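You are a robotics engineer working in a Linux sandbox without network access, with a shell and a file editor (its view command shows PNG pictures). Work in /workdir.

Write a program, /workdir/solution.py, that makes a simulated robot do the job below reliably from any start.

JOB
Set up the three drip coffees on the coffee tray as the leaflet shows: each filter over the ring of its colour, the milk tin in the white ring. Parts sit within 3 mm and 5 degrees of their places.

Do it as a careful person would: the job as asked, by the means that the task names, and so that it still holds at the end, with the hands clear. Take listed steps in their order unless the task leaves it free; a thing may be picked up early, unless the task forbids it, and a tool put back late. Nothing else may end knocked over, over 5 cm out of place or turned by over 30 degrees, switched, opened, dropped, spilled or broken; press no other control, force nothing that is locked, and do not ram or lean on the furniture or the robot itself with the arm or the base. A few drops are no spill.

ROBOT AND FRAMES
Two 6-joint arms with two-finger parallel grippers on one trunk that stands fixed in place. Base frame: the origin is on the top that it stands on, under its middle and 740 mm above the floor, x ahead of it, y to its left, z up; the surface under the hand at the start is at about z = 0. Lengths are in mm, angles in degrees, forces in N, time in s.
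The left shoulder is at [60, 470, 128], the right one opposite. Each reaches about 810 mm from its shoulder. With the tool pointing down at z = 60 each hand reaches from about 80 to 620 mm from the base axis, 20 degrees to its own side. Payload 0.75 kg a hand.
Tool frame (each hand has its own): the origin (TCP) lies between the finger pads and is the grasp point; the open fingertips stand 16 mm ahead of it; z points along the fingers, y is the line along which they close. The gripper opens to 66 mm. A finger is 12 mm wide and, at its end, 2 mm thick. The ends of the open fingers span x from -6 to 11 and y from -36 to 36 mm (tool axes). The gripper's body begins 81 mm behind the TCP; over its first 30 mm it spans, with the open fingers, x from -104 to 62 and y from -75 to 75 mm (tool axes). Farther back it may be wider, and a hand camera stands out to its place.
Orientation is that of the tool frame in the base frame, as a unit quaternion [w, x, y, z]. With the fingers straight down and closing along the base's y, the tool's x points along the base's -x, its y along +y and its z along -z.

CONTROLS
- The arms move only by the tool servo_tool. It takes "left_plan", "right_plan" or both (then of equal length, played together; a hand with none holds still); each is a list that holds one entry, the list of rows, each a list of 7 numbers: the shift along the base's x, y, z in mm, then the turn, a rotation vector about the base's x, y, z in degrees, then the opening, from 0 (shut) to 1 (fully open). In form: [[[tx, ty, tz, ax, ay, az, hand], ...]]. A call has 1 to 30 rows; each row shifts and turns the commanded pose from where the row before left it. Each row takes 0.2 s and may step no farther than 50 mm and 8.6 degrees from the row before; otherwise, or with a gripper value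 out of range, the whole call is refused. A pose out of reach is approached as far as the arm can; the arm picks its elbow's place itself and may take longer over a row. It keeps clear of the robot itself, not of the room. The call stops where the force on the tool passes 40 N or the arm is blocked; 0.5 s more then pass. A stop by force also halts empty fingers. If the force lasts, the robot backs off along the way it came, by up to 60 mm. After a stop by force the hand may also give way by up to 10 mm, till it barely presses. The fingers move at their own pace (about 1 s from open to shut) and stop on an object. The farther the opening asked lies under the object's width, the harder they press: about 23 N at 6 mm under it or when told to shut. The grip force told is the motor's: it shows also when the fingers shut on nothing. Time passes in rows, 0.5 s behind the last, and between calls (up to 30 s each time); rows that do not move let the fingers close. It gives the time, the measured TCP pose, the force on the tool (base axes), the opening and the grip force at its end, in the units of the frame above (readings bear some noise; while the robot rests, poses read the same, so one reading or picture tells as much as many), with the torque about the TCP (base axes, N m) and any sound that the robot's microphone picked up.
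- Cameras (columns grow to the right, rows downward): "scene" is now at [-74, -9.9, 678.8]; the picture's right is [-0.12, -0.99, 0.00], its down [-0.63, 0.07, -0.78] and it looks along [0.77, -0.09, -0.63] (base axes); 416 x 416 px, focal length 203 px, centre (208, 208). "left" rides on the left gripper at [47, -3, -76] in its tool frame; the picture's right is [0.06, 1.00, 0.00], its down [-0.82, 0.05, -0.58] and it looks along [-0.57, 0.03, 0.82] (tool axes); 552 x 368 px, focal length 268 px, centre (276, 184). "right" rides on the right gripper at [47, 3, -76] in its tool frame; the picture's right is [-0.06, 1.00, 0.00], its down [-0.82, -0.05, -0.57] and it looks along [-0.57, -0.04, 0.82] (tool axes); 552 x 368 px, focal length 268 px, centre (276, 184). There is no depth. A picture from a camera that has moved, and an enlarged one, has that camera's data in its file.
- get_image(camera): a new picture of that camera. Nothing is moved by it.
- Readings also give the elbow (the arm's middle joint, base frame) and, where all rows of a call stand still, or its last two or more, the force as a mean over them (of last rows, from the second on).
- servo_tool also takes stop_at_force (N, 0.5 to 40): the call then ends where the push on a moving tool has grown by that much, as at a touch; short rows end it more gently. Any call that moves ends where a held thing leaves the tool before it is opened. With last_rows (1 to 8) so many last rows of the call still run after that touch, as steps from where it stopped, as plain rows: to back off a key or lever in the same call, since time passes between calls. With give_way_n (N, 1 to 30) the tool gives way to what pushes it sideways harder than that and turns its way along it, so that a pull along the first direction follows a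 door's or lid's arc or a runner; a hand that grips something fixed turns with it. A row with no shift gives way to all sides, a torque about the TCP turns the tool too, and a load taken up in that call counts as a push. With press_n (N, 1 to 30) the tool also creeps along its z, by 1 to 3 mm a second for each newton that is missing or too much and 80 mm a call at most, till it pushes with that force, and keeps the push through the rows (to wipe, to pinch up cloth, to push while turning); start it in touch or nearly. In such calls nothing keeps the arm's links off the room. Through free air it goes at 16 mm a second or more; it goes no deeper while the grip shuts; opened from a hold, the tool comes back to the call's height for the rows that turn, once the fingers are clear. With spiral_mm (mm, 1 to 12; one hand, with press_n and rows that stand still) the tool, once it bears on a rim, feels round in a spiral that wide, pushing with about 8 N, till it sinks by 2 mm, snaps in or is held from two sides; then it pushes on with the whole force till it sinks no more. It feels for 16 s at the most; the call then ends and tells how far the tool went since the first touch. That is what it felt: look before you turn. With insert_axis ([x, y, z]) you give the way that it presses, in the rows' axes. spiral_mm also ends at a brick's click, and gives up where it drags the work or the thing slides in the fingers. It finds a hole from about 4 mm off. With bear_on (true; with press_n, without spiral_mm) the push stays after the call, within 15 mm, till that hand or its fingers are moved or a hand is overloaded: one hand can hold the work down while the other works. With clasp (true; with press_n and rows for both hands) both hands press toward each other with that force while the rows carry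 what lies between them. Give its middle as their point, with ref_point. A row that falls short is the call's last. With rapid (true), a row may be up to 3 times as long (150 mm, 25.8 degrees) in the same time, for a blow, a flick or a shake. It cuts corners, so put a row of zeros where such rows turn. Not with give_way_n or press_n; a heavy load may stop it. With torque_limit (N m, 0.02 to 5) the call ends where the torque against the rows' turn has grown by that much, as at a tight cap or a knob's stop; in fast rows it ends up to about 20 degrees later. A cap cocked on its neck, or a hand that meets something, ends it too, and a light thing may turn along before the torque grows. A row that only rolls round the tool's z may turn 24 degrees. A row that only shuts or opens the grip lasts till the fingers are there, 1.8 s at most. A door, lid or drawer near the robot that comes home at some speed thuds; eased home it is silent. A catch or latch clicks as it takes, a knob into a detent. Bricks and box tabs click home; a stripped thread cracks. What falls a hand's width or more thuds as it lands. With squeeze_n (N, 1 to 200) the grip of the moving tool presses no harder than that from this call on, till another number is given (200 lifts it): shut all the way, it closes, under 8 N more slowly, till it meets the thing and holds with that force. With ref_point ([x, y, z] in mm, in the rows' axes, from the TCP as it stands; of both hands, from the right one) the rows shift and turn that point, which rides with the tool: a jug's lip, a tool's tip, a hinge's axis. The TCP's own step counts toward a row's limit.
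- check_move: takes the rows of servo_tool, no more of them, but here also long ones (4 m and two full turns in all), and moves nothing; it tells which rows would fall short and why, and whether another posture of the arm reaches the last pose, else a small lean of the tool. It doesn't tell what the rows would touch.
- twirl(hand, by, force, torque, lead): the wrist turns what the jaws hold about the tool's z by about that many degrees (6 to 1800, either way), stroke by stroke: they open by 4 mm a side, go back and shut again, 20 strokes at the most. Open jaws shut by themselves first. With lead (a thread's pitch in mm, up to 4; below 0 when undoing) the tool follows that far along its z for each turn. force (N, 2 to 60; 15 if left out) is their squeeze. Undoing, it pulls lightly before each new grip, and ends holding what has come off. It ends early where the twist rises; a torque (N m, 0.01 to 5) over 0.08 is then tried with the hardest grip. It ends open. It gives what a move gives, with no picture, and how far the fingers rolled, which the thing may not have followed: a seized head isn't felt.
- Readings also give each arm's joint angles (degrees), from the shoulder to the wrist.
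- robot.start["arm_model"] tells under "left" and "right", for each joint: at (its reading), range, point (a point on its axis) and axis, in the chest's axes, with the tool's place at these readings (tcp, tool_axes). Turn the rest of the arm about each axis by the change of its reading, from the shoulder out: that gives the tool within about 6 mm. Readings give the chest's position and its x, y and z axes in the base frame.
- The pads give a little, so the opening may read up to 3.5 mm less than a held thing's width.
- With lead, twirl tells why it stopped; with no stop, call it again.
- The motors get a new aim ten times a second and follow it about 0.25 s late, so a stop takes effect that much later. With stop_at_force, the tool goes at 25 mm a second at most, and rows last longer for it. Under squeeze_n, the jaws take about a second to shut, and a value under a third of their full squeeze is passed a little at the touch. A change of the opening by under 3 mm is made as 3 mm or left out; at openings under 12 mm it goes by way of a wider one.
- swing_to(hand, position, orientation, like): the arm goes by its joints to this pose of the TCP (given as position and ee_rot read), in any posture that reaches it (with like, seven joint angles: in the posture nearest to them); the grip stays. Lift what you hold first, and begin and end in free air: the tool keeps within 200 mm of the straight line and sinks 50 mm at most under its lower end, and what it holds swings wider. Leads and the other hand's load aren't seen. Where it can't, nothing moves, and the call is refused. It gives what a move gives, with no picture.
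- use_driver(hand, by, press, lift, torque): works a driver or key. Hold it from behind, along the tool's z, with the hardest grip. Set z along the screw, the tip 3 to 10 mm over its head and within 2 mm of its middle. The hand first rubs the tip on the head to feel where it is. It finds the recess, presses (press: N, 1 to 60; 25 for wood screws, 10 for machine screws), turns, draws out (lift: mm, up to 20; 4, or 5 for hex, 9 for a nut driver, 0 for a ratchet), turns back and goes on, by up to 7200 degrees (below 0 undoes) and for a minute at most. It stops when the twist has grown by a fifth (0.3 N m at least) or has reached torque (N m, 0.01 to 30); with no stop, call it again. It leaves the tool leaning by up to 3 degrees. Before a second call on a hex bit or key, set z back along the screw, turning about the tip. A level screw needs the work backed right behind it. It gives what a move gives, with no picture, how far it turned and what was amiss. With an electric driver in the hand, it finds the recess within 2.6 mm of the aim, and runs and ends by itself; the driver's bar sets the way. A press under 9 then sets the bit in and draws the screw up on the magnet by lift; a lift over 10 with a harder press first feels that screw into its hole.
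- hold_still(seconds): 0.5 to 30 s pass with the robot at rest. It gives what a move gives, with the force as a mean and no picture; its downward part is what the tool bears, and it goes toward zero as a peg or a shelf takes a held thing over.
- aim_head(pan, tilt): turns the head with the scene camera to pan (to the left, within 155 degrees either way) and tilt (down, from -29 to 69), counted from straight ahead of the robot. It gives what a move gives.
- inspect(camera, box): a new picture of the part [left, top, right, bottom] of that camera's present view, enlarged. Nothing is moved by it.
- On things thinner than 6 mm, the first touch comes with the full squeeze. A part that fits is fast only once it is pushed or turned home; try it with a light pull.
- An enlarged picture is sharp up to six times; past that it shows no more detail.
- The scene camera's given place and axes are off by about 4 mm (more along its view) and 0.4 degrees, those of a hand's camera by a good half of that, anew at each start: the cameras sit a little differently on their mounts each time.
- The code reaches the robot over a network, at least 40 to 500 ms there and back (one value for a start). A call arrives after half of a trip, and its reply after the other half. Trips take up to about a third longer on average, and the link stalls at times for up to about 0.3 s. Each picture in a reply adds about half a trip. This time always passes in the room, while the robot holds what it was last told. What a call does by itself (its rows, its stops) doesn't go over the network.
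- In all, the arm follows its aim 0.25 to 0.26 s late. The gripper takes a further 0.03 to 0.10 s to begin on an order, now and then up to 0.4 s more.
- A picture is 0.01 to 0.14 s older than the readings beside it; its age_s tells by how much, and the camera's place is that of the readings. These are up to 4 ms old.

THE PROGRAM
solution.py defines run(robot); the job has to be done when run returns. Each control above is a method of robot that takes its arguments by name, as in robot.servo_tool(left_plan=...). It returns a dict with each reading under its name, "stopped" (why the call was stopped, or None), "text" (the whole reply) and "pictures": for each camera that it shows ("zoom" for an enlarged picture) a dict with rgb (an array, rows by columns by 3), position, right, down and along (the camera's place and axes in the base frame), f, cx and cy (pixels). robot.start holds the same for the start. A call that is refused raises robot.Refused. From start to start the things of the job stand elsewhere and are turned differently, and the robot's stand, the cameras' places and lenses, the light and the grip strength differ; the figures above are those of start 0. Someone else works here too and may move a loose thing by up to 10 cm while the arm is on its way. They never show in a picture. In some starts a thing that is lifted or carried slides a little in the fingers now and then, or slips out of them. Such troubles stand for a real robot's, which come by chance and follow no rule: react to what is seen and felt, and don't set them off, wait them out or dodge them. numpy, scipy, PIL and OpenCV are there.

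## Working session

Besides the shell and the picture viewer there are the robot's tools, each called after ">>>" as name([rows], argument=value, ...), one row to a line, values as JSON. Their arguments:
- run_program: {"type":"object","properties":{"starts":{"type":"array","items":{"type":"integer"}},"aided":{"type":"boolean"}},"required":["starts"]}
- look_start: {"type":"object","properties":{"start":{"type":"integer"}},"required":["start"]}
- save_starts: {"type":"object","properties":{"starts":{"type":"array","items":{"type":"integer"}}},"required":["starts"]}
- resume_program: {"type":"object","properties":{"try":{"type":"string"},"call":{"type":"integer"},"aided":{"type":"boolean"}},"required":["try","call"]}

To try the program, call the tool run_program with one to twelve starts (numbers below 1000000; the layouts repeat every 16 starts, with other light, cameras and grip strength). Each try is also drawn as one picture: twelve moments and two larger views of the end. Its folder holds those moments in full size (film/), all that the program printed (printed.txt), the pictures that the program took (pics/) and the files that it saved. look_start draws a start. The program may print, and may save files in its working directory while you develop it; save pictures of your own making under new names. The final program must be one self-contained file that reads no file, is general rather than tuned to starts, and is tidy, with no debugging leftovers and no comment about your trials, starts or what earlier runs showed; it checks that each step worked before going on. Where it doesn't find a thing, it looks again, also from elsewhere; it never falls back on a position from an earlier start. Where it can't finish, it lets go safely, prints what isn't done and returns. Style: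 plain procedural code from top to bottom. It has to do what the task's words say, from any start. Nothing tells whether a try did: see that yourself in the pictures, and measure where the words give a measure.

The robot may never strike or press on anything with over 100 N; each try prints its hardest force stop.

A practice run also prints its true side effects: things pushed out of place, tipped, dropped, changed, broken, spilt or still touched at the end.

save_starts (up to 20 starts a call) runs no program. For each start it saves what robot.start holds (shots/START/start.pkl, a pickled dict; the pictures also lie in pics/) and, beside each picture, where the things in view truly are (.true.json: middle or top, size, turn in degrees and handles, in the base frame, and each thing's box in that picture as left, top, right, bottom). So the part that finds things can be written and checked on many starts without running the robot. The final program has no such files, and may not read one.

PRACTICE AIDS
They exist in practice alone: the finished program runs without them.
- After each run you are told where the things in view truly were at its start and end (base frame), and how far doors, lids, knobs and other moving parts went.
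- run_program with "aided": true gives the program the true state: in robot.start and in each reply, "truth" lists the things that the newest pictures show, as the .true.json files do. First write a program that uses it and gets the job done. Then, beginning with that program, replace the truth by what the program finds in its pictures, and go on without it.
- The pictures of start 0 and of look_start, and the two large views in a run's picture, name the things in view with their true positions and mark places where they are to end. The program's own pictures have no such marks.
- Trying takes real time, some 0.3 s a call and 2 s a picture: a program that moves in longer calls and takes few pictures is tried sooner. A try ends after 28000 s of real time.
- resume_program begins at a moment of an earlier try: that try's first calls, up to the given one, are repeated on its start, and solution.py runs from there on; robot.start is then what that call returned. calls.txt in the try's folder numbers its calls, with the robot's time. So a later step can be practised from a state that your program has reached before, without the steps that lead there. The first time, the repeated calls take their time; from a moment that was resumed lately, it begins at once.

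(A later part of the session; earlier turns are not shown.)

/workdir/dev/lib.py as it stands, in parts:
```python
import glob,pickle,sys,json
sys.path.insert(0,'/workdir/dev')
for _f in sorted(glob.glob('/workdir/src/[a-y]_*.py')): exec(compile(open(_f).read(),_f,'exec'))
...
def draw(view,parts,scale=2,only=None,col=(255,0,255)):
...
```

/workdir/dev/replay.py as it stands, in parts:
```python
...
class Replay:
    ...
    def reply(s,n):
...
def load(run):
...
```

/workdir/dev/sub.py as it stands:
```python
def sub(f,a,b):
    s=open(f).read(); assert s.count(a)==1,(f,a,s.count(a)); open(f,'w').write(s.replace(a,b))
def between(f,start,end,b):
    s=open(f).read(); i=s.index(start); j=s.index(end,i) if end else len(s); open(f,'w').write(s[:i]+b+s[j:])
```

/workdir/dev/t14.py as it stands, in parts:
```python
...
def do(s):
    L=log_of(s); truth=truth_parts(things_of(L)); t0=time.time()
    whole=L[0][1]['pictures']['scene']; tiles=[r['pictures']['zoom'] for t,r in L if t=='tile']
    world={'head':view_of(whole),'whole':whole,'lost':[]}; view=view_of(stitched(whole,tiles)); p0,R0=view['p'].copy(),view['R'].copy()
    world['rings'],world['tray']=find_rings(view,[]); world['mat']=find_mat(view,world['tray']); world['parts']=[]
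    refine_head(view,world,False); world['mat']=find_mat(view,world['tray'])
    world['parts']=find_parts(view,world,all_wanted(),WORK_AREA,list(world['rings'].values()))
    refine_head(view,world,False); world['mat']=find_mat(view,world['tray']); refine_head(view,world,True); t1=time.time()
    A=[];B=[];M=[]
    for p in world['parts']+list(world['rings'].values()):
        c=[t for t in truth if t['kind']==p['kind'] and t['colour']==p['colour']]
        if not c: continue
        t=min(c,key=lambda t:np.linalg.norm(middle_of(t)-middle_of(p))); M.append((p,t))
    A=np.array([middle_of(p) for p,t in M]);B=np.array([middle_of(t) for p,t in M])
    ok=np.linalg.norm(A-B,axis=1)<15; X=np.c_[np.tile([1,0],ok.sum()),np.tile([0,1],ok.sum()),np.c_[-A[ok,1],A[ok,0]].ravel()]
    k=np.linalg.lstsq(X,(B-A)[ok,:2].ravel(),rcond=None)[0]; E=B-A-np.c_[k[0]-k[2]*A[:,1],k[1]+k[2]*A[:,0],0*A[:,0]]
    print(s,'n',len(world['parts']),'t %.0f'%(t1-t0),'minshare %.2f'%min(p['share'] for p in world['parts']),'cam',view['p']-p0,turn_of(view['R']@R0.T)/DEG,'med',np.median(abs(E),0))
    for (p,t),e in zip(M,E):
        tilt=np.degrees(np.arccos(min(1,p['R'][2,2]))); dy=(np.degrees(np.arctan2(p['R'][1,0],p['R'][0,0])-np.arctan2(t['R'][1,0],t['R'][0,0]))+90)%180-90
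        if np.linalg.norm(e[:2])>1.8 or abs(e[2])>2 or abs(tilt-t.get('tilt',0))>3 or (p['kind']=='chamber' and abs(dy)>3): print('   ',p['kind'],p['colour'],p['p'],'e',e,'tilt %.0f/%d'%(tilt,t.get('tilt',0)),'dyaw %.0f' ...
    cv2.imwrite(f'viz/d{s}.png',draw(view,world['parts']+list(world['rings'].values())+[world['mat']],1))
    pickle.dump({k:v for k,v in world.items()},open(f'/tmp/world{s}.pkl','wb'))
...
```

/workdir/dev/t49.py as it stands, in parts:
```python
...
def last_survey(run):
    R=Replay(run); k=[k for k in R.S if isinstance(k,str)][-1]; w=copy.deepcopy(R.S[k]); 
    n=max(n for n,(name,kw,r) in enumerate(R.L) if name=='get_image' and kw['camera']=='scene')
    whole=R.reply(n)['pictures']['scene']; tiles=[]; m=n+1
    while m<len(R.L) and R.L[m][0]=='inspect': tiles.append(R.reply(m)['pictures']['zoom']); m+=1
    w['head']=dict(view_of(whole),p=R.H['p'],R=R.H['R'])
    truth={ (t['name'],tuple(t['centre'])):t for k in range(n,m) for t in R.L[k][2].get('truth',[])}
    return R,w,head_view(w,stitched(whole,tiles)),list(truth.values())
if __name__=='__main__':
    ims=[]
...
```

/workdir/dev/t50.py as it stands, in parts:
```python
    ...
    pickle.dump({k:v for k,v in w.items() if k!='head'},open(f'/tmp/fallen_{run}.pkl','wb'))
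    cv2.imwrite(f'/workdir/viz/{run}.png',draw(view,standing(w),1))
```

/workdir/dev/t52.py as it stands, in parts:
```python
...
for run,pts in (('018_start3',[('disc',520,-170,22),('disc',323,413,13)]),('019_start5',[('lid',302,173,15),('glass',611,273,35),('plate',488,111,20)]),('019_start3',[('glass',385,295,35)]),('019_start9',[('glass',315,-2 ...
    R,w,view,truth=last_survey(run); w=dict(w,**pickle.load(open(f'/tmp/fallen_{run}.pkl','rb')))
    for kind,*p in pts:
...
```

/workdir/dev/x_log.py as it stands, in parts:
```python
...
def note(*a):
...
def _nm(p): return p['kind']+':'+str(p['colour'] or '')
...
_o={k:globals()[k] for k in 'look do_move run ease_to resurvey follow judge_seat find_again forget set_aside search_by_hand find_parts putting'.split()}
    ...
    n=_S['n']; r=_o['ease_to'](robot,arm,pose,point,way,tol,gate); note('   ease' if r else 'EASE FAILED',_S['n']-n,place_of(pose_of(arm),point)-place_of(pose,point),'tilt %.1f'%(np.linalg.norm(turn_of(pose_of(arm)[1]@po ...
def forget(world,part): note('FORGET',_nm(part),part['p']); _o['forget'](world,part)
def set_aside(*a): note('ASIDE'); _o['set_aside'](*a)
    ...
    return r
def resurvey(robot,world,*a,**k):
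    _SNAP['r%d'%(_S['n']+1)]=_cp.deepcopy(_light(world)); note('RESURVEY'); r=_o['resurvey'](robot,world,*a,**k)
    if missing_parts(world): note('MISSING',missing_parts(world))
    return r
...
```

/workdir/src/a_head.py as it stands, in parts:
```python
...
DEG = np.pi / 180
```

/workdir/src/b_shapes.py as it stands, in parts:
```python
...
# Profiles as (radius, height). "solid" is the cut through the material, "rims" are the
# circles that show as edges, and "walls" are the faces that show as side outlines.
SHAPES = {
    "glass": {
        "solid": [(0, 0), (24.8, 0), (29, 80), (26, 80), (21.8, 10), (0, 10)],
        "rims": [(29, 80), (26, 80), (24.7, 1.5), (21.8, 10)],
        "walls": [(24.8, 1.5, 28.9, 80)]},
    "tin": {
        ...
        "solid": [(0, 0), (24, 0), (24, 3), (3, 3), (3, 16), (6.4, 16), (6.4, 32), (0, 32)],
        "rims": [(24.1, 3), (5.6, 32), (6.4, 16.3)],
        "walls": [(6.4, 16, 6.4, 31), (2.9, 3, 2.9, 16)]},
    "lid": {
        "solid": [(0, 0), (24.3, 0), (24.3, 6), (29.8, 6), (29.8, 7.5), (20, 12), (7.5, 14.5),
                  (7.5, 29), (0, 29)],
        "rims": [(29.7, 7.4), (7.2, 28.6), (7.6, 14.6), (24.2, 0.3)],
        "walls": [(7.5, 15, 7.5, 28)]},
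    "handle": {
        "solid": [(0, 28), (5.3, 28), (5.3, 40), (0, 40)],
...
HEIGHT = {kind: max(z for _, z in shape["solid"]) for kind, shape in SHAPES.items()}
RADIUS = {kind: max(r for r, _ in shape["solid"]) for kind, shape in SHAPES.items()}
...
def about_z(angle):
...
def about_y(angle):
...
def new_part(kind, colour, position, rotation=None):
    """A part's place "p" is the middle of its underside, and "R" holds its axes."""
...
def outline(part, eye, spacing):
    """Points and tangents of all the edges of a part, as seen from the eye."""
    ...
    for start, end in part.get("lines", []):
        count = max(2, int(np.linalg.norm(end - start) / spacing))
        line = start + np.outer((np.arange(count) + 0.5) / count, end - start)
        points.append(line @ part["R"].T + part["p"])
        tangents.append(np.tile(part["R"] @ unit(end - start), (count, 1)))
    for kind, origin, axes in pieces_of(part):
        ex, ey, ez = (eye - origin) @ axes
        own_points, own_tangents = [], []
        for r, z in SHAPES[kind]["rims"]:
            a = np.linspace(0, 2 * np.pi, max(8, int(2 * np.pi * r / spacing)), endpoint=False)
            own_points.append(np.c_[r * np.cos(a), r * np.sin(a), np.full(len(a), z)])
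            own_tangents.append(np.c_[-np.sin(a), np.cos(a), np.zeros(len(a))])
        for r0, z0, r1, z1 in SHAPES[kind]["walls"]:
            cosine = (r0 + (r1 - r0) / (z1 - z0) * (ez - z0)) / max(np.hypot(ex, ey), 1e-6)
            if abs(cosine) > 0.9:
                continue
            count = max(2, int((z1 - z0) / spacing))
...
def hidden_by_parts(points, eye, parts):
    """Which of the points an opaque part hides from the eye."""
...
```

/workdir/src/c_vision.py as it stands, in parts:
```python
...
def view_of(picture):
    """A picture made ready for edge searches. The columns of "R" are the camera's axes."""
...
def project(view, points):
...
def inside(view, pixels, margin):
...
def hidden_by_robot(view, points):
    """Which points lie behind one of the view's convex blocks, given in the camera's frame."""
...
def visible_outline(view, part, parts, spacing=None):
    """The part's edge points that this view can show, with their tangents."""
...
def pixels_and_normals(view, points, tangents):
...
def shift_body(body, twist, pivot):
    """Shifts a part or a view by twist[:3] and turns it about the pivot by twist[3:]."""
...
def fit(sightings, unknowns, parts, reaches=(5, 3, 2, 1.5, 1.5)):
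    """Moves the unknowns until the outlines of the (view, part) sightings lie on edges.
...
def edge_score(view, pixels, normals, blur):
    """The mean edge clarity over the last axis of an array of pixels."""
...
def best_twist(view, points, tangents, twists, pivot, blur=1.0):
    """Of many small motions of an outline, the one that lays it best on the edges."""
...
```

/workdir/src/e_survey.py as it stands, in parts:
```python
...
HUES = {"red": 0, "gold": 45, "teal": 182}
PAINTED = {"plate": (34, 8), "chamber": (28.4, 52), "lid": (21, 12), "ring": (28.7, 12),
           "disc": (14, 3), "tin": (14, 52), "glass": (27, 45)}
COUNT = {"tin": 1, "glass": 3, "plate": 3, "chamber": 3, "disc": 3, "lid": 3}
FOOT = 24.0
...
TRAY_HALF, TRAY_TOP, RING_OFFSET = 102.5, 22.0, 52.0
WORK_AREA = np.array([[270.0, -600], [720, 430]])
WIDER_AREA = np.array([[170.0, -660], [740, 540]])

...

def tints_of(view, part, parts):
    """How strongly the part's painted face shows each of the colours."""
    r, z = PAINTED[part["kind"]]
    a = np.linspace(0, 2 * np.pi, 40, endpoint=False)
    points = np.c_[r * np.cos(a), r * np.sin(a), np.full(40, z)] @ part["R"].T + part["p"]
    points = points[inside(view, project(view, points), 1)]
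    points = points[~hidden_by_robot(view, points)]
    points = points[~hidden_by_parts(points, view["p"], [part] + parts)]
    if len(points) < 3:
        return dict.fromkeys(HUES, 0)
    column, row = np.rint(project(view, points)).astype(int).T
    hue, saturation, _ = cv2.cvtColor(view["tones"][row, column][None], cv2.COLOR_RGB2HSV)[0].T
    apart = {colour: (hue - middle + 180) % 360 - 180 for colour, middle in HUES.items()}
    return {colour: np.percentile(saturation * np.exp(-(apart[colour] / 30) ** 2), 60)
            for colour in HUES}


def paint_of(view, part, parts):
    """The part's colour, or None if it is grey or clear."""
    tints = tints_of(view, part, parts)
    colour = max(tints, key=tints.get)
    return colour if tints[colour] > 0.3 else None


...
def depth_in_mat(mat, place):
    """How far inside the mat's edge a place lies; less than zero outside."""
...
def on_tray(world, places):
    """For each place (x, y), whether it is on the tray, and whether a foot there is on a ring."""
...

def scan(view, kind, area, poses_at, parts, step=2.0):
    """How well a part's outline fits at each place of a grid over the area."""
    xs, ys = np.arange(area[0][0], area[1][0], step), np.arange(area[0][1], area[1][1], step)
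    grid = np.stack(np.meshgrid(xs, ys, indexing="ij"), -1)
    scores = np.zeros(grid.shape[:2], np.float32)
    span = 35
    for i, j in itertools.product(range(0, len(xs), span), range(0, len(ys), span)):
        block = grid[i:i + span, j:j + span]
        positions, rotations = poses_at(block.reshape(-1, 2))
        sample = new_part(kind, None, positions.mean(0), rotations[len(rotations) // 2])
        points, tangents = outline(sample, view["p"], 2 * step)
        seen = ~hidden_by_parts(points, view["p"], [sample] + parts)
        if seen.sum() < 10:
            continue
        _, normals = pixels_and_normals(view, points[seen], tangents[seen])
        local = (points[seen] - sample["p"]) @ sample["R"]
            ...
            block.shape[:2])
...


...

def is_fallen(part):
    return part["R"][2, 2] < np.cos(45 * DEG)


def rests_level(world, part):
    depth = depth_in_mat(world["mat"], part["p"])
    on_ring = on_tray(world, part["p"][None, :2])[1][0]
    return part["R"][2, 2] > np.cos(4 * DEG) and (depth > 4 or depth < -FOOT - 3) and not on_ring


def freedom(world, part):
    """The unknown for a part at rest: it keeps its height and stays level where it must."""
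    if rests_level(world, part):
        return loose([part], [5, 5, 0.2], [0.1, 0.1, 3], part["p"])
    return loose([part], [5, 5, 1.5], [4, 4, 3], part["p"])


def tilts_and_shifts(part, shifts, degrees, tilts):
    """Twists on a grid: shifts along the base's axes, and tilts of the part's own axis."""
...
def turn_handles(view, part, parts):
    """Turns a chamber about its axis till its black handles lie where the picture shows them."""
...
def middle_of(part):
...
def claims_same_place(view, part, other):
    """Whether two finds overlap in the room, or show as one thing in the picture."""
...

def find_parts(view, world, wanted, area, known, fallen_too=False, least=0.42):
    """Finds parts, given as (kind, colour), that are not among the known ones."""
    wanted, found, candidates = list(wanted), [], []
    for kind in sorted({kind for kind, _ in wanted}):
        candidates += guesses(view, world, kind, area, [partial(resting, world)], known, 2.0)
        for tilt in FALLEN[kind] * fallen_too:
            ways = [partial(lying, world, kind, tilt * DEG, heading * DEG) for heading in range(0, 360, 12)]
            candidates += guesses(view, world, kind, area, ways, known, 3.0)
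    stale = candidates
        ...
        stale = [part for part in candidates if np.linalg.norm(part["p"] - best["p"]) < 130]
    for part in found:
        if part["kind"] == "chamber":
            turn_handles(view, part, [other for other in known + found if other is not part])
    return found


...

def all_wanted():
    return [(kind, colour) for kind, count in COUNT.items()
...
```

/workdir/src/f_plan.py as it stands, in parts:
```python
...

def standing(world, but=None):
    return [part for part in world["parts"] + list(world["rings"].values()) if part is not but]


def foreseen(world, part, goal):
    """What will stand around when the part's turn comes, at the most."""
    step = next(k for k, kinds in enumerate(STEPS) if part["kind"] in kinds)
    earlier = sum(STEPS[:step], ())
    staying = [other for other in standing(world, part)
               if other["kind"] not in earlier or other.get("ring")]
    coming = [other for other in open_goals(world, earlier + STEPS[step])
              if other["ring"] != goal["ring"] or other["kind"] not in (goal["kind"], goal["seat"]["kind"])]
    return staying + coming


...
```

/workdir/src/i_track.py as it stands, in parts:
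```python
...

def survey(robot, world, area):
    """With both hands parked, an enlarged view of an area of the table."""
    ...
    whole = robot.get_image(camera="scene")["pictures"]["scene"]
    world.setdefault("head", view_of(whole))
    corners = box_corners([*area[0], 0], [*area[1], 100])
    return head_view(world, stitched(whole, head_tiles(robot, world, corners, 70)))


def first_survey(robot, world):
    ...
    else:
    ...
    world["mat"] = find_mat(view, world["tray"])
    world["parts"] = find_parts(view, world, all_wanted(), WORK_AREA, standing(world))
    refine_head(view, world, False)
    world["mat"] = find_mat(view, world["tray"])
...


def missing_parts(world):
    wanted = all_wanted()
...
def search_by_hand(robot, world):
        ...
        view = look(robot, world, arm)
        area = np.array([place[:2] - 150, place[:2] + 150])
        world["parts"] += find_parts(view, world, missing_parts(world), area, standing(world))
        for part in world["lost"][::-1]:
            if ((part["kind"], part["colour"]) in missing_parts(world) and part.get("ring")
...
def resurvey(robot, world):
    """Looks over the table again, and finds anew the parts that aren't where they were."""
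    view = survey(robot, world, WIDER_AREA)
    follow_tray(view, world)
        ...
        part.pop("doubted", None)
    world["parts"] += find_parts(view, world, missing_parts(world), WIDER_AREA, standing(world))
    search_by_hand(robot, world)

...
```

View /workdir/viz/a.png

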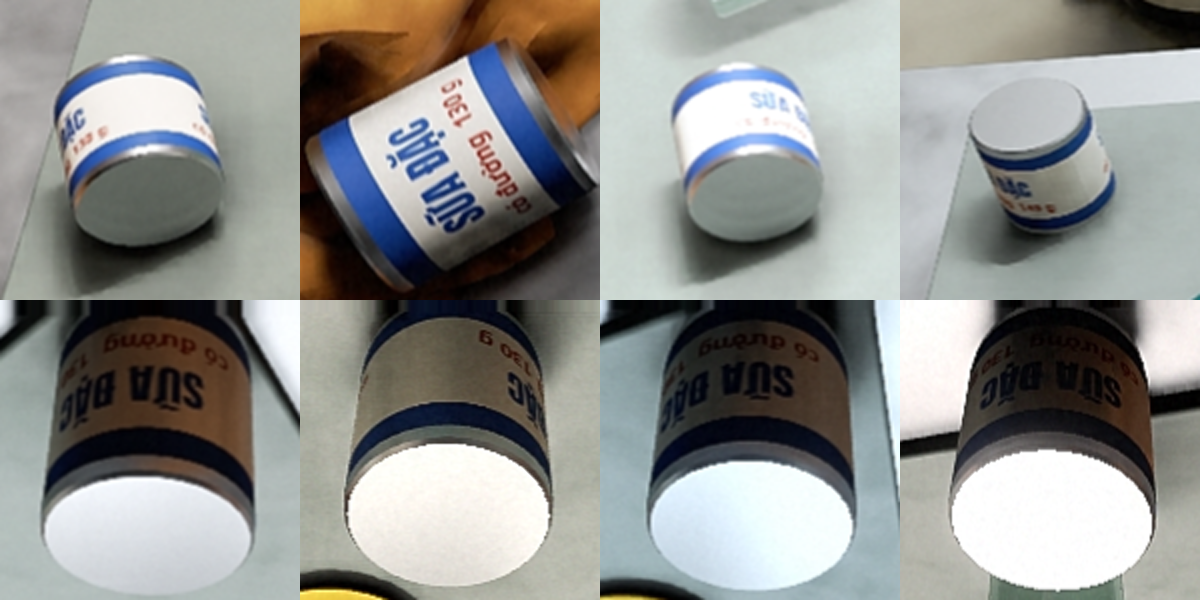

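```bash
cd /workdir; cp -r src src_v3
cd dev; cat > /tmp/e.py <<'EOF'
import sys; sys.path.insert(0,'/workdir/dev')
from sub import *
B='/workdir/src/b_shapes.py'; E='/workdir/src/e_survey.py'; I='/workdir/src/i_track.py'
sub(B,'''# circles that show as edges, and "walls" are the faces that show as side outlines.''',
'''# circles that show as edges ("under": only from below), and "walls" are the faces that
# show as side outlines.''')
sub(B,'''        "rims": [(24.1, 3), (5.6, 32), (6.4, 16.3)],
''','''        "rims": [(24.1, 3), (5.6, 32), (6.4, 16.3)],
        "under": [(24.1, 0)],
''')
sub(B,'''        "rims": [(29.7, 7.4), (7.2, 28.6), (7.6, 14.6), (24.2, 0.3)],
''','''        "rims": [(29.7, 7.4), (7.2, 28.6), (7.6, 14.6), (24.2, 0.3)],
        "under": [(29.7, 6)],
''')
sub(B,'''        for r, z in SHAPES[kind]["rims"]:''','''        for r, z in SHAPES[kind]["rims"] + (SHAPES[kind].get("under", []) if ez < 0 else []):''')
sub(E,'''PAINTED = {"plate": (34, 8), "chamber": (28.4, 52), "lid": (21, 12), "ring": (28.7, 12),
           "disc": (14, 3), "tin": (14, 52), "glass": (27, 45)}''',
'''# Circles (radius, height) on the faces that show a part's colour.
PAINTED = {"plate": [(34, 8)], "chamber": [(28.4, 52)], "lid": [(21, 12), (14, 0)],
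           "ring": [(28.7, 12)], "disc": [(14, 3), (14, 0)], "tin": [(14, 52)], "glass": [(27, 45)]}
BLUE_PRINT, RED_PRINT = ([(25, z) for z in heights] for heights in (range(30, 37), range(16, 23)))''')
sub(E,'''WIDER_AREA = np.array([[170.0, -660], [740, 540]])''','''TABLE_AREA = np.array([[-80.0, -660], [720, 620]])''')
between(E,'def tints_of','def paint_of','''def tones_on(view, part, parts, circles):
    """The picture's colours where it shows the given circles of a part."""
    a = np.linspace(0, 2 * np.pi, 40, endpoint=False)
    points = np.vstack([np.c_[r * np.cos(a), r * np.sin(a), np.full(40, z)] for r, z in circles])
    points = points @ part["R"].T + part["p"]
    points = points[inside(view, project(view, points), 1)]
    points = points[~hidden_by_robot(view, points)]
    points = points[~hidden_by_parts(points, view["p"], [part] + parts)]
    column, row = np.rint(project(view, points)).astype(int).T
    return view["tones"][row, column]


def tints_of(view, part, parts):
    """How strongly the part's painted face shows each of the colours."""
    tones = tones_on(view, part, parts, PAINTED[part["kind"]])
    if len(tones) < 3:
        return dict.fromkeys(HUES, 0)
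    hue, saturation, _ = cv2.cvtColor(tones[None], cv2.COLOR_RGB2HSV)[0].T
    apart = {colour: (hue - middle + 180) % 360 - 180 for colour, middle in HUES.items()}
    return {colour: np.percentile(saturation * np.exp(-(apart[colour] / 30) ** 2), 60)
            for colour in HUES}


def read_label(view, tin, parts):
    """Turns a tin end for end if its label shows the red print over the blue."""
    bands = [tones_on(view, tin, parts, circles) for circles in (BLUE_PRINT, RED_PRINT)]
    if min(len(tones) for tones in bands) > 20:
        upper, lower = (np.mean(np.log((tones[:, 2] + 20) / (tones[:, 0] + 20))) for tones in bands)
        if upper < lower - 0.01:
            shift_body(tin, np.r_[0, 0, 0, np.pi * tin["R"][:, 0]], middle_of(tin))


''')
between(E,'def scan(','def is_fallen','''def anywhere(places):
    return np.ones(len(places), bool)


def has_changed(world, places):
    """For each place (x, y), whether the head sees it otherwise than in its first picture."""
    pixels = project(world["head"], np.c_[places, np.full(len(places), 25)])
    column, row = np.rint(pixels).astype(int).clip(0, np.array(world["changed"].shape[::-1]) - 1).T
    return world["changed"][row, column] > 0


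def scan(view, kind, area, poses_at, parts, step=2.0, where=anywhere):
    """How well a part's outline fits at the chosen places of a grid over the area."""
    xs, ys = np.arange(area[0][0], area[1][0], step), np.arange(area[0][1], area[1][1], step)
    grid = np.stack(np.meshgrid(xs, ys, indexing="ij"), -1)
    chosen = where(grid.reshape(-1, 2)).reshape(grid.shape[:2])
    scores = np.zeros(grid.shape[:2], np.float32)
    for i, j in itertools.product(range(0, len(xs), 35), range(0, len(ys), 35)):
        block = np.s_[i:i + 35, j:j + 35]
        if not chosen[block].any():
            continue
        positions, rotations = poses_at(grid[block][chosen[block]])
        sample = new_part(kind, None, positions.mean(0), rotations[len(rotations) // 2])
        points, tangents = outline(sample, view["p"], 2 * step)
        seen = ~hidden_by_parts(points, view["p"], [sample] + parts)
        if seen.sum() < 10:
            continue
        _, normals = pixels_and_normals(view, points[seen], tangents[seen])
        local = (points[seen] - sample["p"]) @ sample["R"]
        pixels = project(view, local @ rotations.transpose(0, 2, 1) + positions[:, None])
        scores[block][chosen[block]] = edge_score(view, pixels, normals, 0.75 * step)
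    return grid, scores


def guesses(view, world, kind, area, ways, parts, step, where):
    """The part at the places where it fits best, each in the best of the ways that it may rest."""
    grids, scores = zip(*[scan(view, kind, area, way, parts, step, where) for way in ways])
    choice, scores = np.argmax(scores, 0), np.max(scores, 0)
    cells = np.argwhere((scores == cv2.dilate(scores, np.ones((11, 11)))) & (scores > 0))
    cells = cells[np.argsort(-scores[tuple(cells.T)])[:40]]
    poses = [ways[choice[i, j]](grids[0][i, j][None]) for i, j in cells]
    found = [new_part(kind, None, position[0], rotation[0]) for position, rotation in poses]
    return [part for part in found if not any(claims_same_place(view, part, other) for other in parts)
            and not all(world.get("leaflet", [[0, 0, 0, 1]]) @ np.r_[middle_of(part), 1] < 0)][:14]


''')
between(E,'def rests_level','def freedom','''def rests_level(world, part):
    """Whether the part is about upright, and away from the edges that it could lean on."""
    depth = depth_in_mat(world["mat"], part["p"])
    on_ring = on_tray(world, part["p"][None, :2])[1][0]
    off_tray = np.abs((part["p"] - world["tray"]["p"]) @ world["tray"]["R"])[:2].max() - TRAY_HALF
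    return (part["R"][2, 2] > np.cos(4 * DEG) and not on_ring and not -FOOT - 3 < depth < 4
            and not -4 < off_tray < RADIUS[part["kind"]])


''')
sub(E,'''def find_parts(view, world, wanted, area, known, fallen_too=False, least=0.42):
    """Finds parts, given as (kind, colour), that are not among the known ones."""
    wanted, found, candidates = list(wanted), [], []
''','''def find_parts(view, world, area, where=anywhere, fallen_too=False, least=0.42):
    """Looks for the missing parts in an area, and adds those that fit well enough to the world."""
    wanted, known, found, candidates = missing_parts(world), standing(world), [], []
''')
sub(E,'[partial(resting, world)], known, 2.0)','[partial(resting, world)], known, 2.0, where)')
sub(E,'ways, known, 3.0)','ways, known, 3.0, where)')
sub(E,'''    for part in found:
        if part["kind"] == "chamber":
            turn_handles(view, part, [other for other in known + found if other is not part])
    return found
''','''    world["parts"] += found
    for part in found:
        if part["kind"] == "chamber":
            turn_handles(view, part, standing(world, part))
        if part["kind"] == "tin" and is_fallen(part):
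            read_label(view, part, standing(world, part))
''')
between(E,'def all_wanted',None,'')
sub(E,'def find_parts(','''def standing(world, but=None):
    return [part for part in world["parts"] + list(world["rings"].values()) if part is not but]


def missing_parts(world):
    """The parts whose places aren't known, each as (kind, colour)."""
    wanted = [(kind, colour) for kind, count in COUNT.items()
              for colour in (COLOURS if kind in ("plate", "chamber", "lid") else [None] * count)]
    for part in world["parts"]:
        wanted.remove((part["kind"], part["colour"]))
    return wanted


def find_parts(''')
between('/workdir/src/f_plan.py','def standing(','def foreseen','')
between(I,'def missing_parts','def forget','')
sub(I,'''    world["parts"] = find_parts(view, world, all_wanted(), WORK_AREA, standing(world))
''','''    find_parts(view, world, WORK_AREA)
''')
sub(I,'''    world.setdefault("head", view_of(whole))
''','''    world.setdefault("head", view_of(whole))
    world["changed"] = changes(world, whole)
''')
sub(I,'def survey(','''def changes(world, whole):
    """Marks where the head's picture differs from its first one, and where parts were lost."""
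    first, now = world["head"]["tones"], view_of(whole)["tones"]
    difference = now * np.median((first + 1) / (now + 1)) - first
    mask = np.uint8(np.linalg.norm(cv2.GaussianBlur(difference, (0, 0), 0.6), axis=2) > 20)
    for part in world["lost"]:
        column, row = project(world["head"], [*part["p"][:2], 25]).astype(int).tolist()
        cv2.circle(mask, (column, row), 4, 1, -1)
    return cv2.dilate(mask, np.ones((5, 5), np.uint8))


def survey(''')
sub(I,'''        area = np.array([place[:2] - 150, place[:2] + 150])
        world["parts"] += find_parts(view, world, missing_parts(world), area, standing(world))
''','''        area = np.clip([place[:2] - 150, place[:2] + 150], *TABLE_AREA)
        find_parts(view, world, area, fallen_too=True, least=0.55)
''')
sub(I,'view = survey(robot, world, WIDER_AREA)','view = survey(robot, world, TABLE_AREA)')
sub(I,'''    world["parts"] += find_parts(view, world, missing_parts(world), WIDER_AREA, standing(world))
''','''    find_parts(view, world, TABLE_AREA, partial(has_changed, world), fallen_too=True)
''')
s=open(E).read().rstrip('\n')+'\n\n'; open(E,'w').write(s)
sub('/workdir/dev/t14.py',"world['parts']=find_parts(view,world,all_wanted(),WORK_AREA,list(world['rings'].values()))","find_parts(view,world,WORK_AREA)")
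between('/workdir/dev/x_log.py','def find_parts','def resurvey','''def find_parts(view,world,*a,**k):
    n=len(world['parts']); wanted=missing_parts(world); _o['find_parts'](view,world,*a,**k); r=world['parts'][n:]
    if len(wanted)>8: note('FOUND',len(r),'least %.2f'%min(p['share'] for p in r))
    elif wanted: note('FOUND',[(_nm(p),middle_of(p).round().tolist(),p['R'][:,2].round(2).tolist(),round(float(p['share']),2)) for p in r])
''')
EOF
python3 /tmp/e.py
cat > t55.py <<'EOF'
# leave-one-out: every moved/fallen part is searched alone, the others being known
from t49 import *
import time
for run in sys.argv[1:]:
    R,w,view,truth=last_survey(run); truth=[t for t in truth if 'tilt' in t and t['centre'][2]>0 and 'tray' not in t['name'] and 'shirt' not in t['name']]
    ns=[n for n,(name,kw,r) in enumerate(R.L) if name=='get_image' and kw['camera']=='scene']
    w['head'].update(tones=view_of(R.reply(ns[0])['pictures']['scene'])['tones'])
    w['lost']=list(w['parts']); w['changed']=changes(w,R.reply(ns[-1])['pictures']['scene']); w['lost']=[]
    w['parts']=[]; t0=time.time()
    find_parts(view,w,TABLE_AREA,partial(has_changed,w),True); print(run,len(w['parts']),'%.0f s'%(time.time()-t0),'missing',missing_parts(w))
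    for p in [p for p in w['parts'] if is_fallen(p) or p['share']<0.7]:
        t=min(truth,key=lambda t:np.linalg.norm(t['centre']-middle_of(p)))
        print('  ',p['kind'],p['colour'],'%.2f'%p['share'],middle_of(p).round(),'tilt %.0f'%(np.arccos(p['R'][2,2])/DEG),'head %.0f'%(np.arctan2(p['R'][1,2],p['R'][0,2])/DEG),'|',t['name'],(middle_of(p)-t['centre']).round(),t['tilt'])
    pickle.dump((w,view['rgb'].shape),open(f'/tmp/fallen_{run}.pkl','wb'))
    cv2.imwrite(f'/workdir/viz/{run}.png',draw(view,standing(w),1))
EOF
export OMP_NUM_THREADS=1; (python3 t55.py 019_start3 019_start5 019_start9 > /tmp/a.txt 2>&1 & python3 t55.py 018_start3 018_start5 018_start9 018_start10 > /tmp/b.txt 2>&1; wait); cat /tmp/a.txt /tmp/b.txt
```

```text
019_start3 15 52 s missing [('chamber', 'red')]
   chamber teal 0.93 [ 651. -490.   29.] tilt 90 head -20 | teal filter chamber [ 1. -2. -0.] 90
   lid gold 0.70 [ 639. -432.   21.] tilt 17 head -90 | gold filter lid [ 0. -3.  1.] 17
   glass None 0.65 [ 261. -405.   29.] tilt 87 head -146 | small drip glass [-1. -4.  2.] 87
   tin None 0.51 [ 598. -112.   34.] tilt 103 head 172 | teal drip plate [-41.   4.  17.] 0
   glass None 0.44 [451. 115.  36.] tilt 87 head -165 | gold drip plate [-48. -14.  19.] 0
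019_start5 11 48 s missing [('glass', None), ('disc', None), ('disc', None), ('lid', 'gold'), ('lid', 'red')]
   chamber teal 0.91 [ 598. -437.   35.] tilt 72 head 19 | teal filter chamber [-2.  3.  3.] 71
   chamber gold 0.91 [ 497. -170.   36.] tilt 90 head 9 | gold filter chamber [1. 1. 0.] 90
   tin None 0.80 [482. 270.  33.] tilt 90 head 18 | small milk tin [0. 2. 0.] 90
   lid teal 0.76 [302. 175.  15.] tilt 140 head 111 | teal filter lid [-0.  2.  0.] 139
   glass None 0.63 [ 214. -496.   26.] tilt 87 head -39 | small drip glass [ 2. -1.  0.] 87
   glass None 0.58 [ 219. -389.   25.] tilt 87 head -179 | small drip glass [ 2. -1. -2.] 87
019_start9 13 48 s missing [('glass', None), ('chamber', 'red'), ('disc', None)]
   chamber teal 0.95 [ 563. -524.   31.] tilt 71 head -14 | teal filter chamber [11.  5. -1.] 71
   tin None 0.86 [428. 335.  33.] tilt 90 head 21 | small milk tin [1. 5. 0.] 90
   glass None 0.67 [ 216. -423.   27.] tilt 87 head 99 | small drip glass [8. 2. 0.] 87
   glass None 0.44 [460. 119.  35.] tilt 88 head -167 | gold drip plate [-42.  -5.  18.] 0
018_start3 16 25 s missing []
   lid gold 0.69 [ 640. -450.   14.] tilt 0 head -95 | gold filter lid [ 2. -3. -1.] 2
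   glass None 0.69 [400. 208.  48.] tilt 0 head 108 | small drip glass [-3. -3.  0.] 0
   disc None 0.47 [ 520. -173.   24.] tilt 0 head -86 | coffee press disc [ 0. -3.  2.] 122
018_start5 16 29 s missing []
   glass None 0.65 [ 373. -280.   48.] tilt 0 head 38 | small drip glass [ 2.  0. -0.] 0
   glass None 0.59 [ 373. -386.   48.] tilt 0 head 50 | small drip glass [ 2.  0. -0.] 0
   glass None 0.54 [566. 359.  48.] tilt 0 head 50 | small drip glass [-0.  1. -0.] 0
018_start9 16 30 s missing []
018_start10 15 28 s missing [('disc', None)]
   glass None 0.67 [315. 261.  43.] tilt 11 head 180 | small drip glass [-2.  2. -1.] 11
```

```bash
cd /workdir; python3 -c "
import cv2,numpy as np
ims=[cv2.imread(f'viz/{r}.png')[80:900,100:2000] for r in ('019_start3','019_start5','019_start9')]
W=min(i.shape[1] for i in ims); im=np.vstack([i[:,:W] for i in ims]); cv2.imwrite('viz/a.png',cv2.resize(im,None,fx=.75,fy=.75,interpolation=cv2.INTER_AREA))"; cd dev; python3 t49.py 019_start3 019_start5 019_start9 018_start3 018_start10 | cut -c1-700; cd ..;  python3 -c "
import cv2,numpy as np
ims=[cv2.imread(f'viz/{r}.png')[80:900,100:2000] for r in ('019_start3','019_start5','019_start9')]
W=min(i.shape[1] for i in ims); im=np.vstack([i[:,:W] for i in ims]); cv2.imwrite('viz/a.png',cv2.resize(im,None,fx=.75,fy=.75,interpolation=cv2.INTER_AREA))"
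```

```text
(879, 2240, 3) 1172.4
[('small drip glass', [262.0, -401.0, 27.0], 87), ('small drip glass', [385.0, 295.0, 35.0], 87), ('teal filter chamber', [650.0, -488.0, 29.0], 90), ('small milk tin', [252.0, 442.0, 28.0], 83)]
(766, 1955, 3) 1026.8
[('small drip glass', [217.0, -388.0, 27.0], 87), ('small drip glass', [212.0, -495.0, 26.0], 87), ('gold filter chamber', [496.0, -171.0, 36.0], 90), ('small drip glass', [611.0, 273.0, 35.0], 87), ('teal filter chamber', [600.0, -440.0, 32.0], 71), ('teal filter lid', [302.0, 173.0, 15.0], 139), ('small milk tin', [482.0, 268.0, 33.0], 90)]
(778, 1990, 3) 1044.1
[('small drip glass', [208.0, -425.0, 27.0], 87), ('red filter chamber', [311.0, 248.0, 29.0], 90), ('small drip glass', [315.0, -205.0, 27.0], 87), ('small drip glass', [604.0, 273.0, 35.0], 87), ('teal filter chamber', [552.0, -529.0, 32.0], 71), ('small milk tin', [427.0, 330.0, 33.0], 90)]
(879, 2240, 3) 1172.4
[('coffee press disc', [520.0, -170.0, 22.0], 122)]
(731, 1878, 3) 983.0
[('coffee press disc', [639.0, -374.0, 22.0], 122)]
```

View /workdir/viz/a.png

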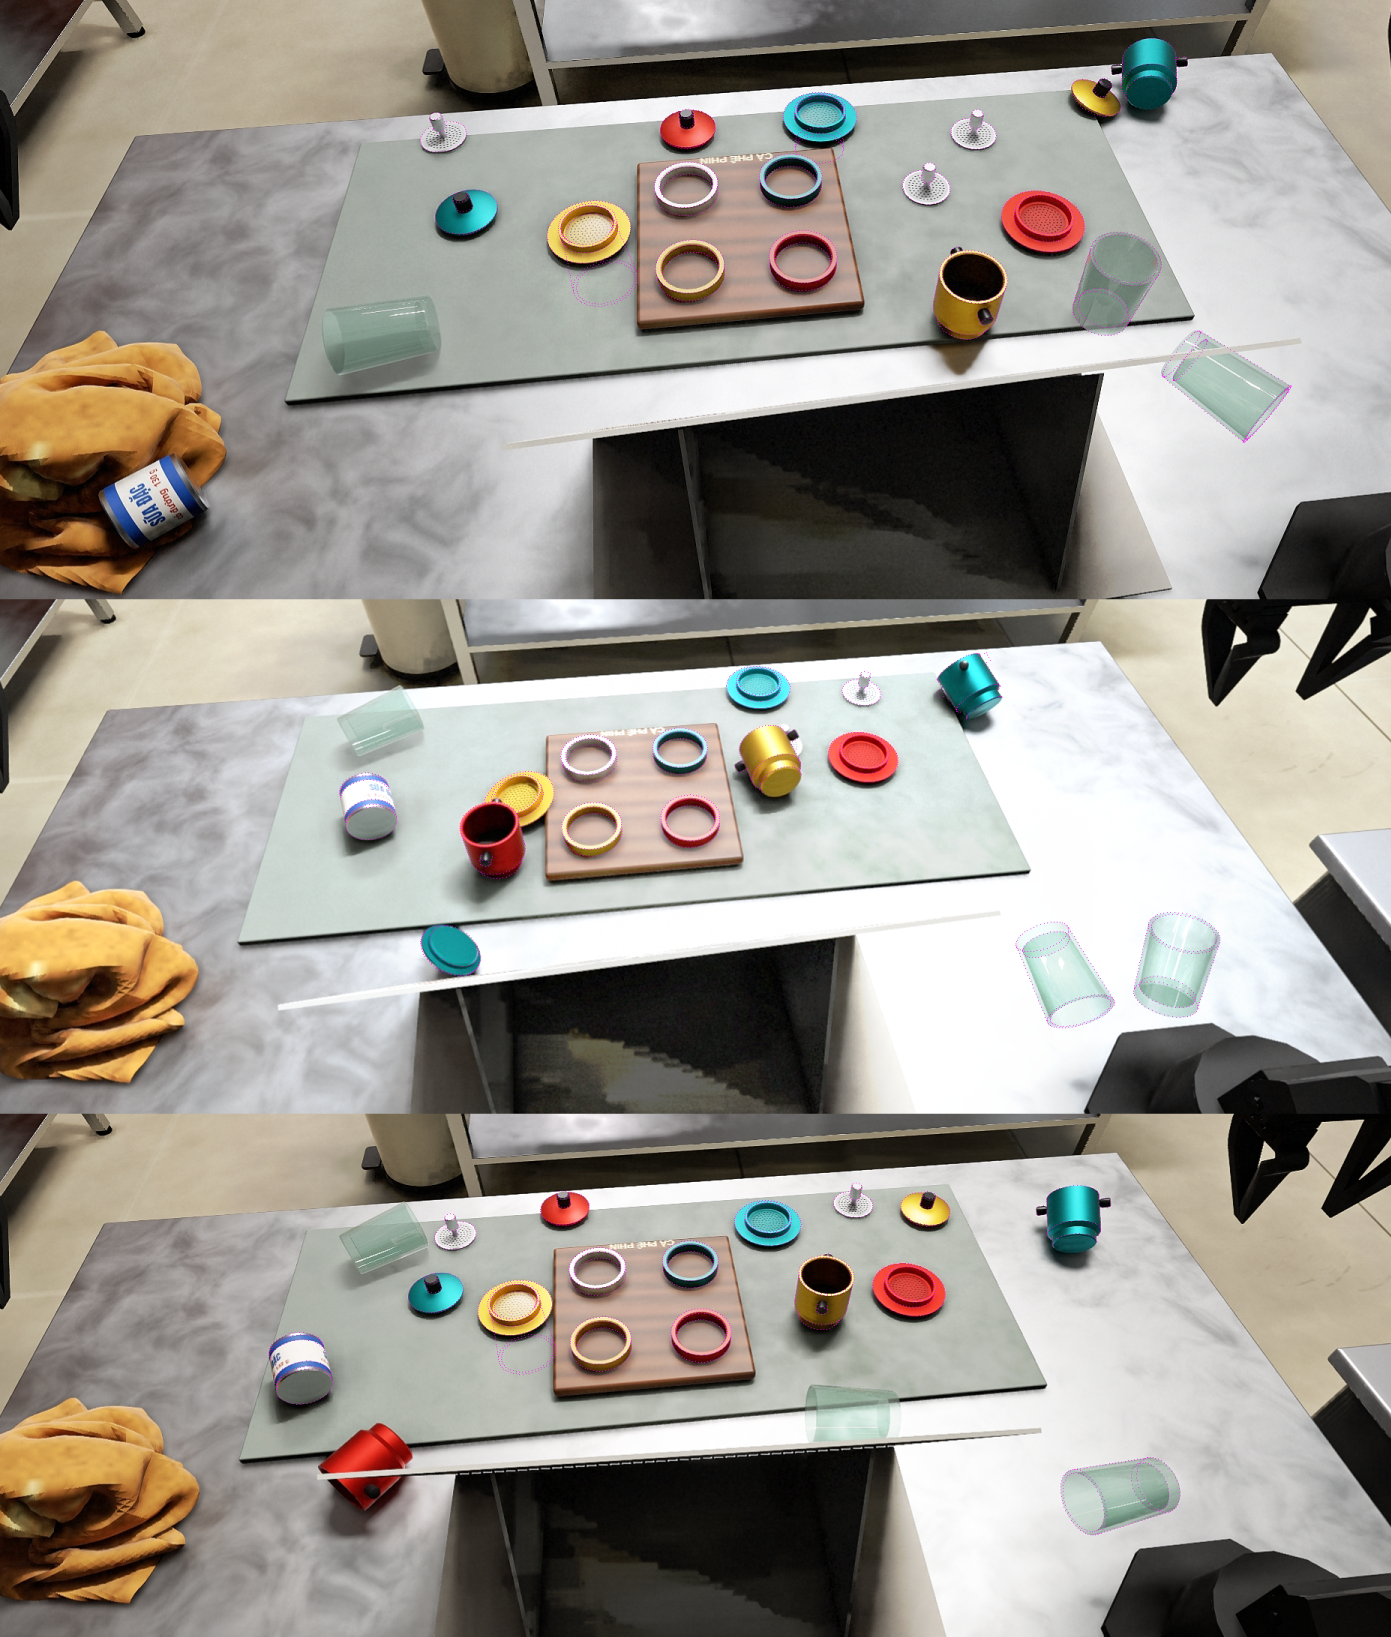

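```bash
cd /workdir/dev; cat > t56.py <<'EOF'
# build a true world for each drop run (fallen parts fitted near their true middles), cached
from t49 import *
import time,os
def true_world(run):
    R,w,view,truth=last_survey(run)
    ns=[n for n,(name,kw,r) in enumerate(R.L) if name=='get_image' and kw['camera']=='scene']
    w['head'].update(tones=view_of(R.reply(ns[0])['pictures']['scene'])['tones']); w['lost']=[]
    whole=R.reply(ns[-1])['pictures']['scene']
    f=f'/workdir/dev/cache/true_{run}.pkl'
    if os.path.exists(f): w['parts']=pickle.load(open(f,'rb')); return w,view,whole
    truth=[t for t in truth if 'tilt' in t and t['centre'][2]>0 and any(k in t['name'].split() for k in COUNT)]
    ts=[]
    for t in truth:
        if not any(np.linalg.norm(np.array(t['centre'])-u['centre'])<10 for u in ts): ts.append(t)
    w['parts']=[]
    for t in sorted(ts,key=lambda t:t['tilt']):
        kind=[k for k in COUNT if k in t['name'].split()][0]; col=t['name'].split()[0] if kind in('plate','chamber','lid') else None
        best=None
        for h in (range(0,360,10) if t['tilt']>5 else [0]):
            Rm=about_z(h*DEG)@about_y(t['tilt']*DEG); p=new_part(kind,col,np.array(t['centre'])-Rm[:,2]*HEIGHT[kind]/2,Rm)
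            P,T=visible_outline(view,p,standing(w))
            if len(P)<10: continue
            tw,sc=best_twist(view,P,T,tilts_and_shifts(p,[(1.5,5)]*2,3,0),middle_of(p),1.5); shift_body(p,tw,middle_of(p))
            p['share']=fit([(view,p)],[freedom(w,p)],standing(w),(4,3,2,1.5))[0][0]
            if best is None or p['share']>best['share']: best=p
        if best is None: continue
        w['parts'].append(best)
        if kind=='chamber': turn_handles(view,best,standing(w,best))
        if kind=='tin' and is_fallen(best): read_label(view,best,[])
    os.makedirs('/workdir/dev/cache',exist_ok=True); pickle.dump(w['parts'],open(f,'wb'))
    return w,view,whole
if __name__=='__main__':
  for run in sys.argv[1:]:
    w,view,whole=true_world(run); allp=list(w['parts']); print(run,len(allp))
    _mp=missing_parts
    for p in allp:
        if p['R'][2,2]>0.99: continue
        w['parts']=[q for q in allp if q is not p]; w['changed']=changes(w,whole); t0=time.time()
        lib_missing=[(p['kind'],p['colour'])]
        import lib; lib.missing_parts=lambda world: list(lib_missing)
        find_parts(view,w,TABLE_AREA,partial(has_changed,w),True,0.2)
        txt='  %s %s tilt %.0f true share %.2f | %.0fs '%(p['kind'],middle_of(p).round(),np.arccos(p['R'][2,2])/DEG,p['share'],time.time()-t0)
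        if len(w['parts'])==len(allp):
            q=w['parts'][-1]; txt+='found %.2f off %s ang %.0f'%(q['share'],(middle_of(q)-middle_of(p)).round(),np.arccos(np.clip(q['R'][:,2]@p['R'][:,2],-1,1))/DEG)
            w['parts']=list(allp); find_parts(view,w,TABLE_AREA,partial(has_changed,w),True,0.2)
            if len(w['parts'])>len(allp): q=w['parts'][-1]; txt+=' | next %.2f at %s'%(q['share'],middle_of(q).round())
        print(txt,flush=True)
EOF
export OMP_NUM_THREADS=1; (python3 t56.py 019_start3 019_start5  > /tmp/a.txt 2>&1 & python3 t56.py 019_start9 018_start3 018_start10 > /tmp/b.txt 2>&1; wait); cat /tmp/a.txt /tmp/b.txt
```

```text
019_start3 15
  lid [ 638. -431.   20.] tilt 15 true share 0.84 | 9s found 0.69 off [ 1. -1.  0.] ang 3 | next 0.50 at [307. 424.  16.]
  tin [245. 437.  28.] tilt 82 true share 0.68 | 9s found 0.44 off [27. -7. -3.] ang 49 | next 0.40 at [444. 100.  33.]
  glass [ 261. -405.   28.] tilt 86 true share 0.66 | 12s found 0.63 off [-0. -0. -0.] ang 1 | next 0.45 at [451. 114.  36.]
  glass [382. 292.  35.] tilt 86 true share 0.50 | 10s found 0.45 off [  69. -178.    1.] ang 95 | next 0.45 at [451. 114.  36.]
  chamber [ 650. -490.   29.] tilt 90 true share 0.93 | 18s found 0.93 off [ 1. -0. -0.] ang 0 | next 0.31 at [ 608. -463.   31.]
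019_start5 13
  plate [488. 113.  20.] tilt 10 true share 0.74 | 2s found 0.72 off [ 4.  1. -4.] ang 0
  chamber [ 602. -440.   31.] tilt 71 true share 0.91 | 18s found 0.91 off [-4.  3.  3.] ang 0 | next 0.31 at [ 543. -404.   40.]
  glass [ 219. -388.   26.] tilt 87 true share 0.57 | 12s found 0.58 off [ 0. -0. -0.] ang 0 | next 0.34 at [357. 109.  34.]
  glass [ 214. -496.   26.] tilt 87 true share 0.62 | 11s found 0.63 off [-0.  0.  0.] ang 0 | next 0.34 at [357. 109.  34.]
  glass [610. 274.  36.] tilt 87 true share 0.48 | 12s found 0.46 off [ 0.  0. -0.] ang 0 | next 0.34 at [357. 109.  34.]
  chamber [ 498. -170.   36.] tilt 90 true share 0.91 | 14s found 0.91 off [-0.  0.  0.] ang 0 | next 0.36 at [ 669. -447.   32.]
  tin [482. 270.  33.] tilt 90 true share 0.76 | 10s found 0.80 off [ 0. -0. -0.] ang 0 | next 0.40 at [ 547. -151.   34.]
  lid [302. 175.  15.] tilt 140 true share 0.78 | 8s found 0.76 off [-1. -0.  1.] ang 0 | next 0.43 at [ 565. -397.   23.]
019_start9 15
  chamber [ 561. -523.   32.] tilt 71 true share 0.95 | 21s found 0.95 off [ 1. -1. -1.] ang 0 | next 0.34 at [ 550. -153.   36.]
  glass [ 216. -423.   27.] tilt 87 true share 0.67 | 13s found 0.67 off [ 0. -0. -0.] ang 0 | next 0.44 at [458. 119.  36.]
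  glass [ 318. -201.   28.] tilt 86 true share 0.43 | 12s found 0.44 off [140. 320.   8.] ang 111 | next 0.44 at [458. 119.  36.]
  glass [605. 278.  36.] tilt 87 true share 0.66 | 13s found 0.64 off [ 0.  0. -0.] ang 0 | next 0.44 at [458. 119.  36.]
  chamber [312. 251.  30.] tilt 90 true share 0.78 | 21s found 0.80 off [ 0.  0. -0.] ang 0 | next 0.36 at [617.  72.  40.]
  tin [428. 334.  33.] tilt 90 true share 0.86 | 12s found 0.86 off [ 0.  0. -0.] ang 0 | next 0.38 at [624.  80.  33.]
018_start3 15
  chamber [ 533. -438.   36.] tilt 16 true share 0.92 | 5s found 0.22 off [ 50. -10.  -1.] ang 2
  disc [ 519. -172.   22.] tilt 122 true share 0.88 | 2s found 0.50 off [ 1. -0.  2.] ang 122 | next 0.43 at [ 102. -584.   14.]
018_start10 16
  glass [314. 261.  44.] tilt 11 true share 0.69 | 5s found 0.49 off [ 142. -177.   -9.] ang 71 | next 0.49 at [457.  84.  34.]
  disc [ 672. -151.   22.] tilt 17 true share 0.89 | 3s found 0.51 off [-353. -119.   -4.] ang 140 | next 0.51 at [ 320. -270.   18.]
  disc [ 639. -371.   22.] tilt 121 true share 0.79 | 3s found 0.76 off [ 0. -0. -0.] ang 1 | next 0.51 at [ 320. -270.   18.]
```

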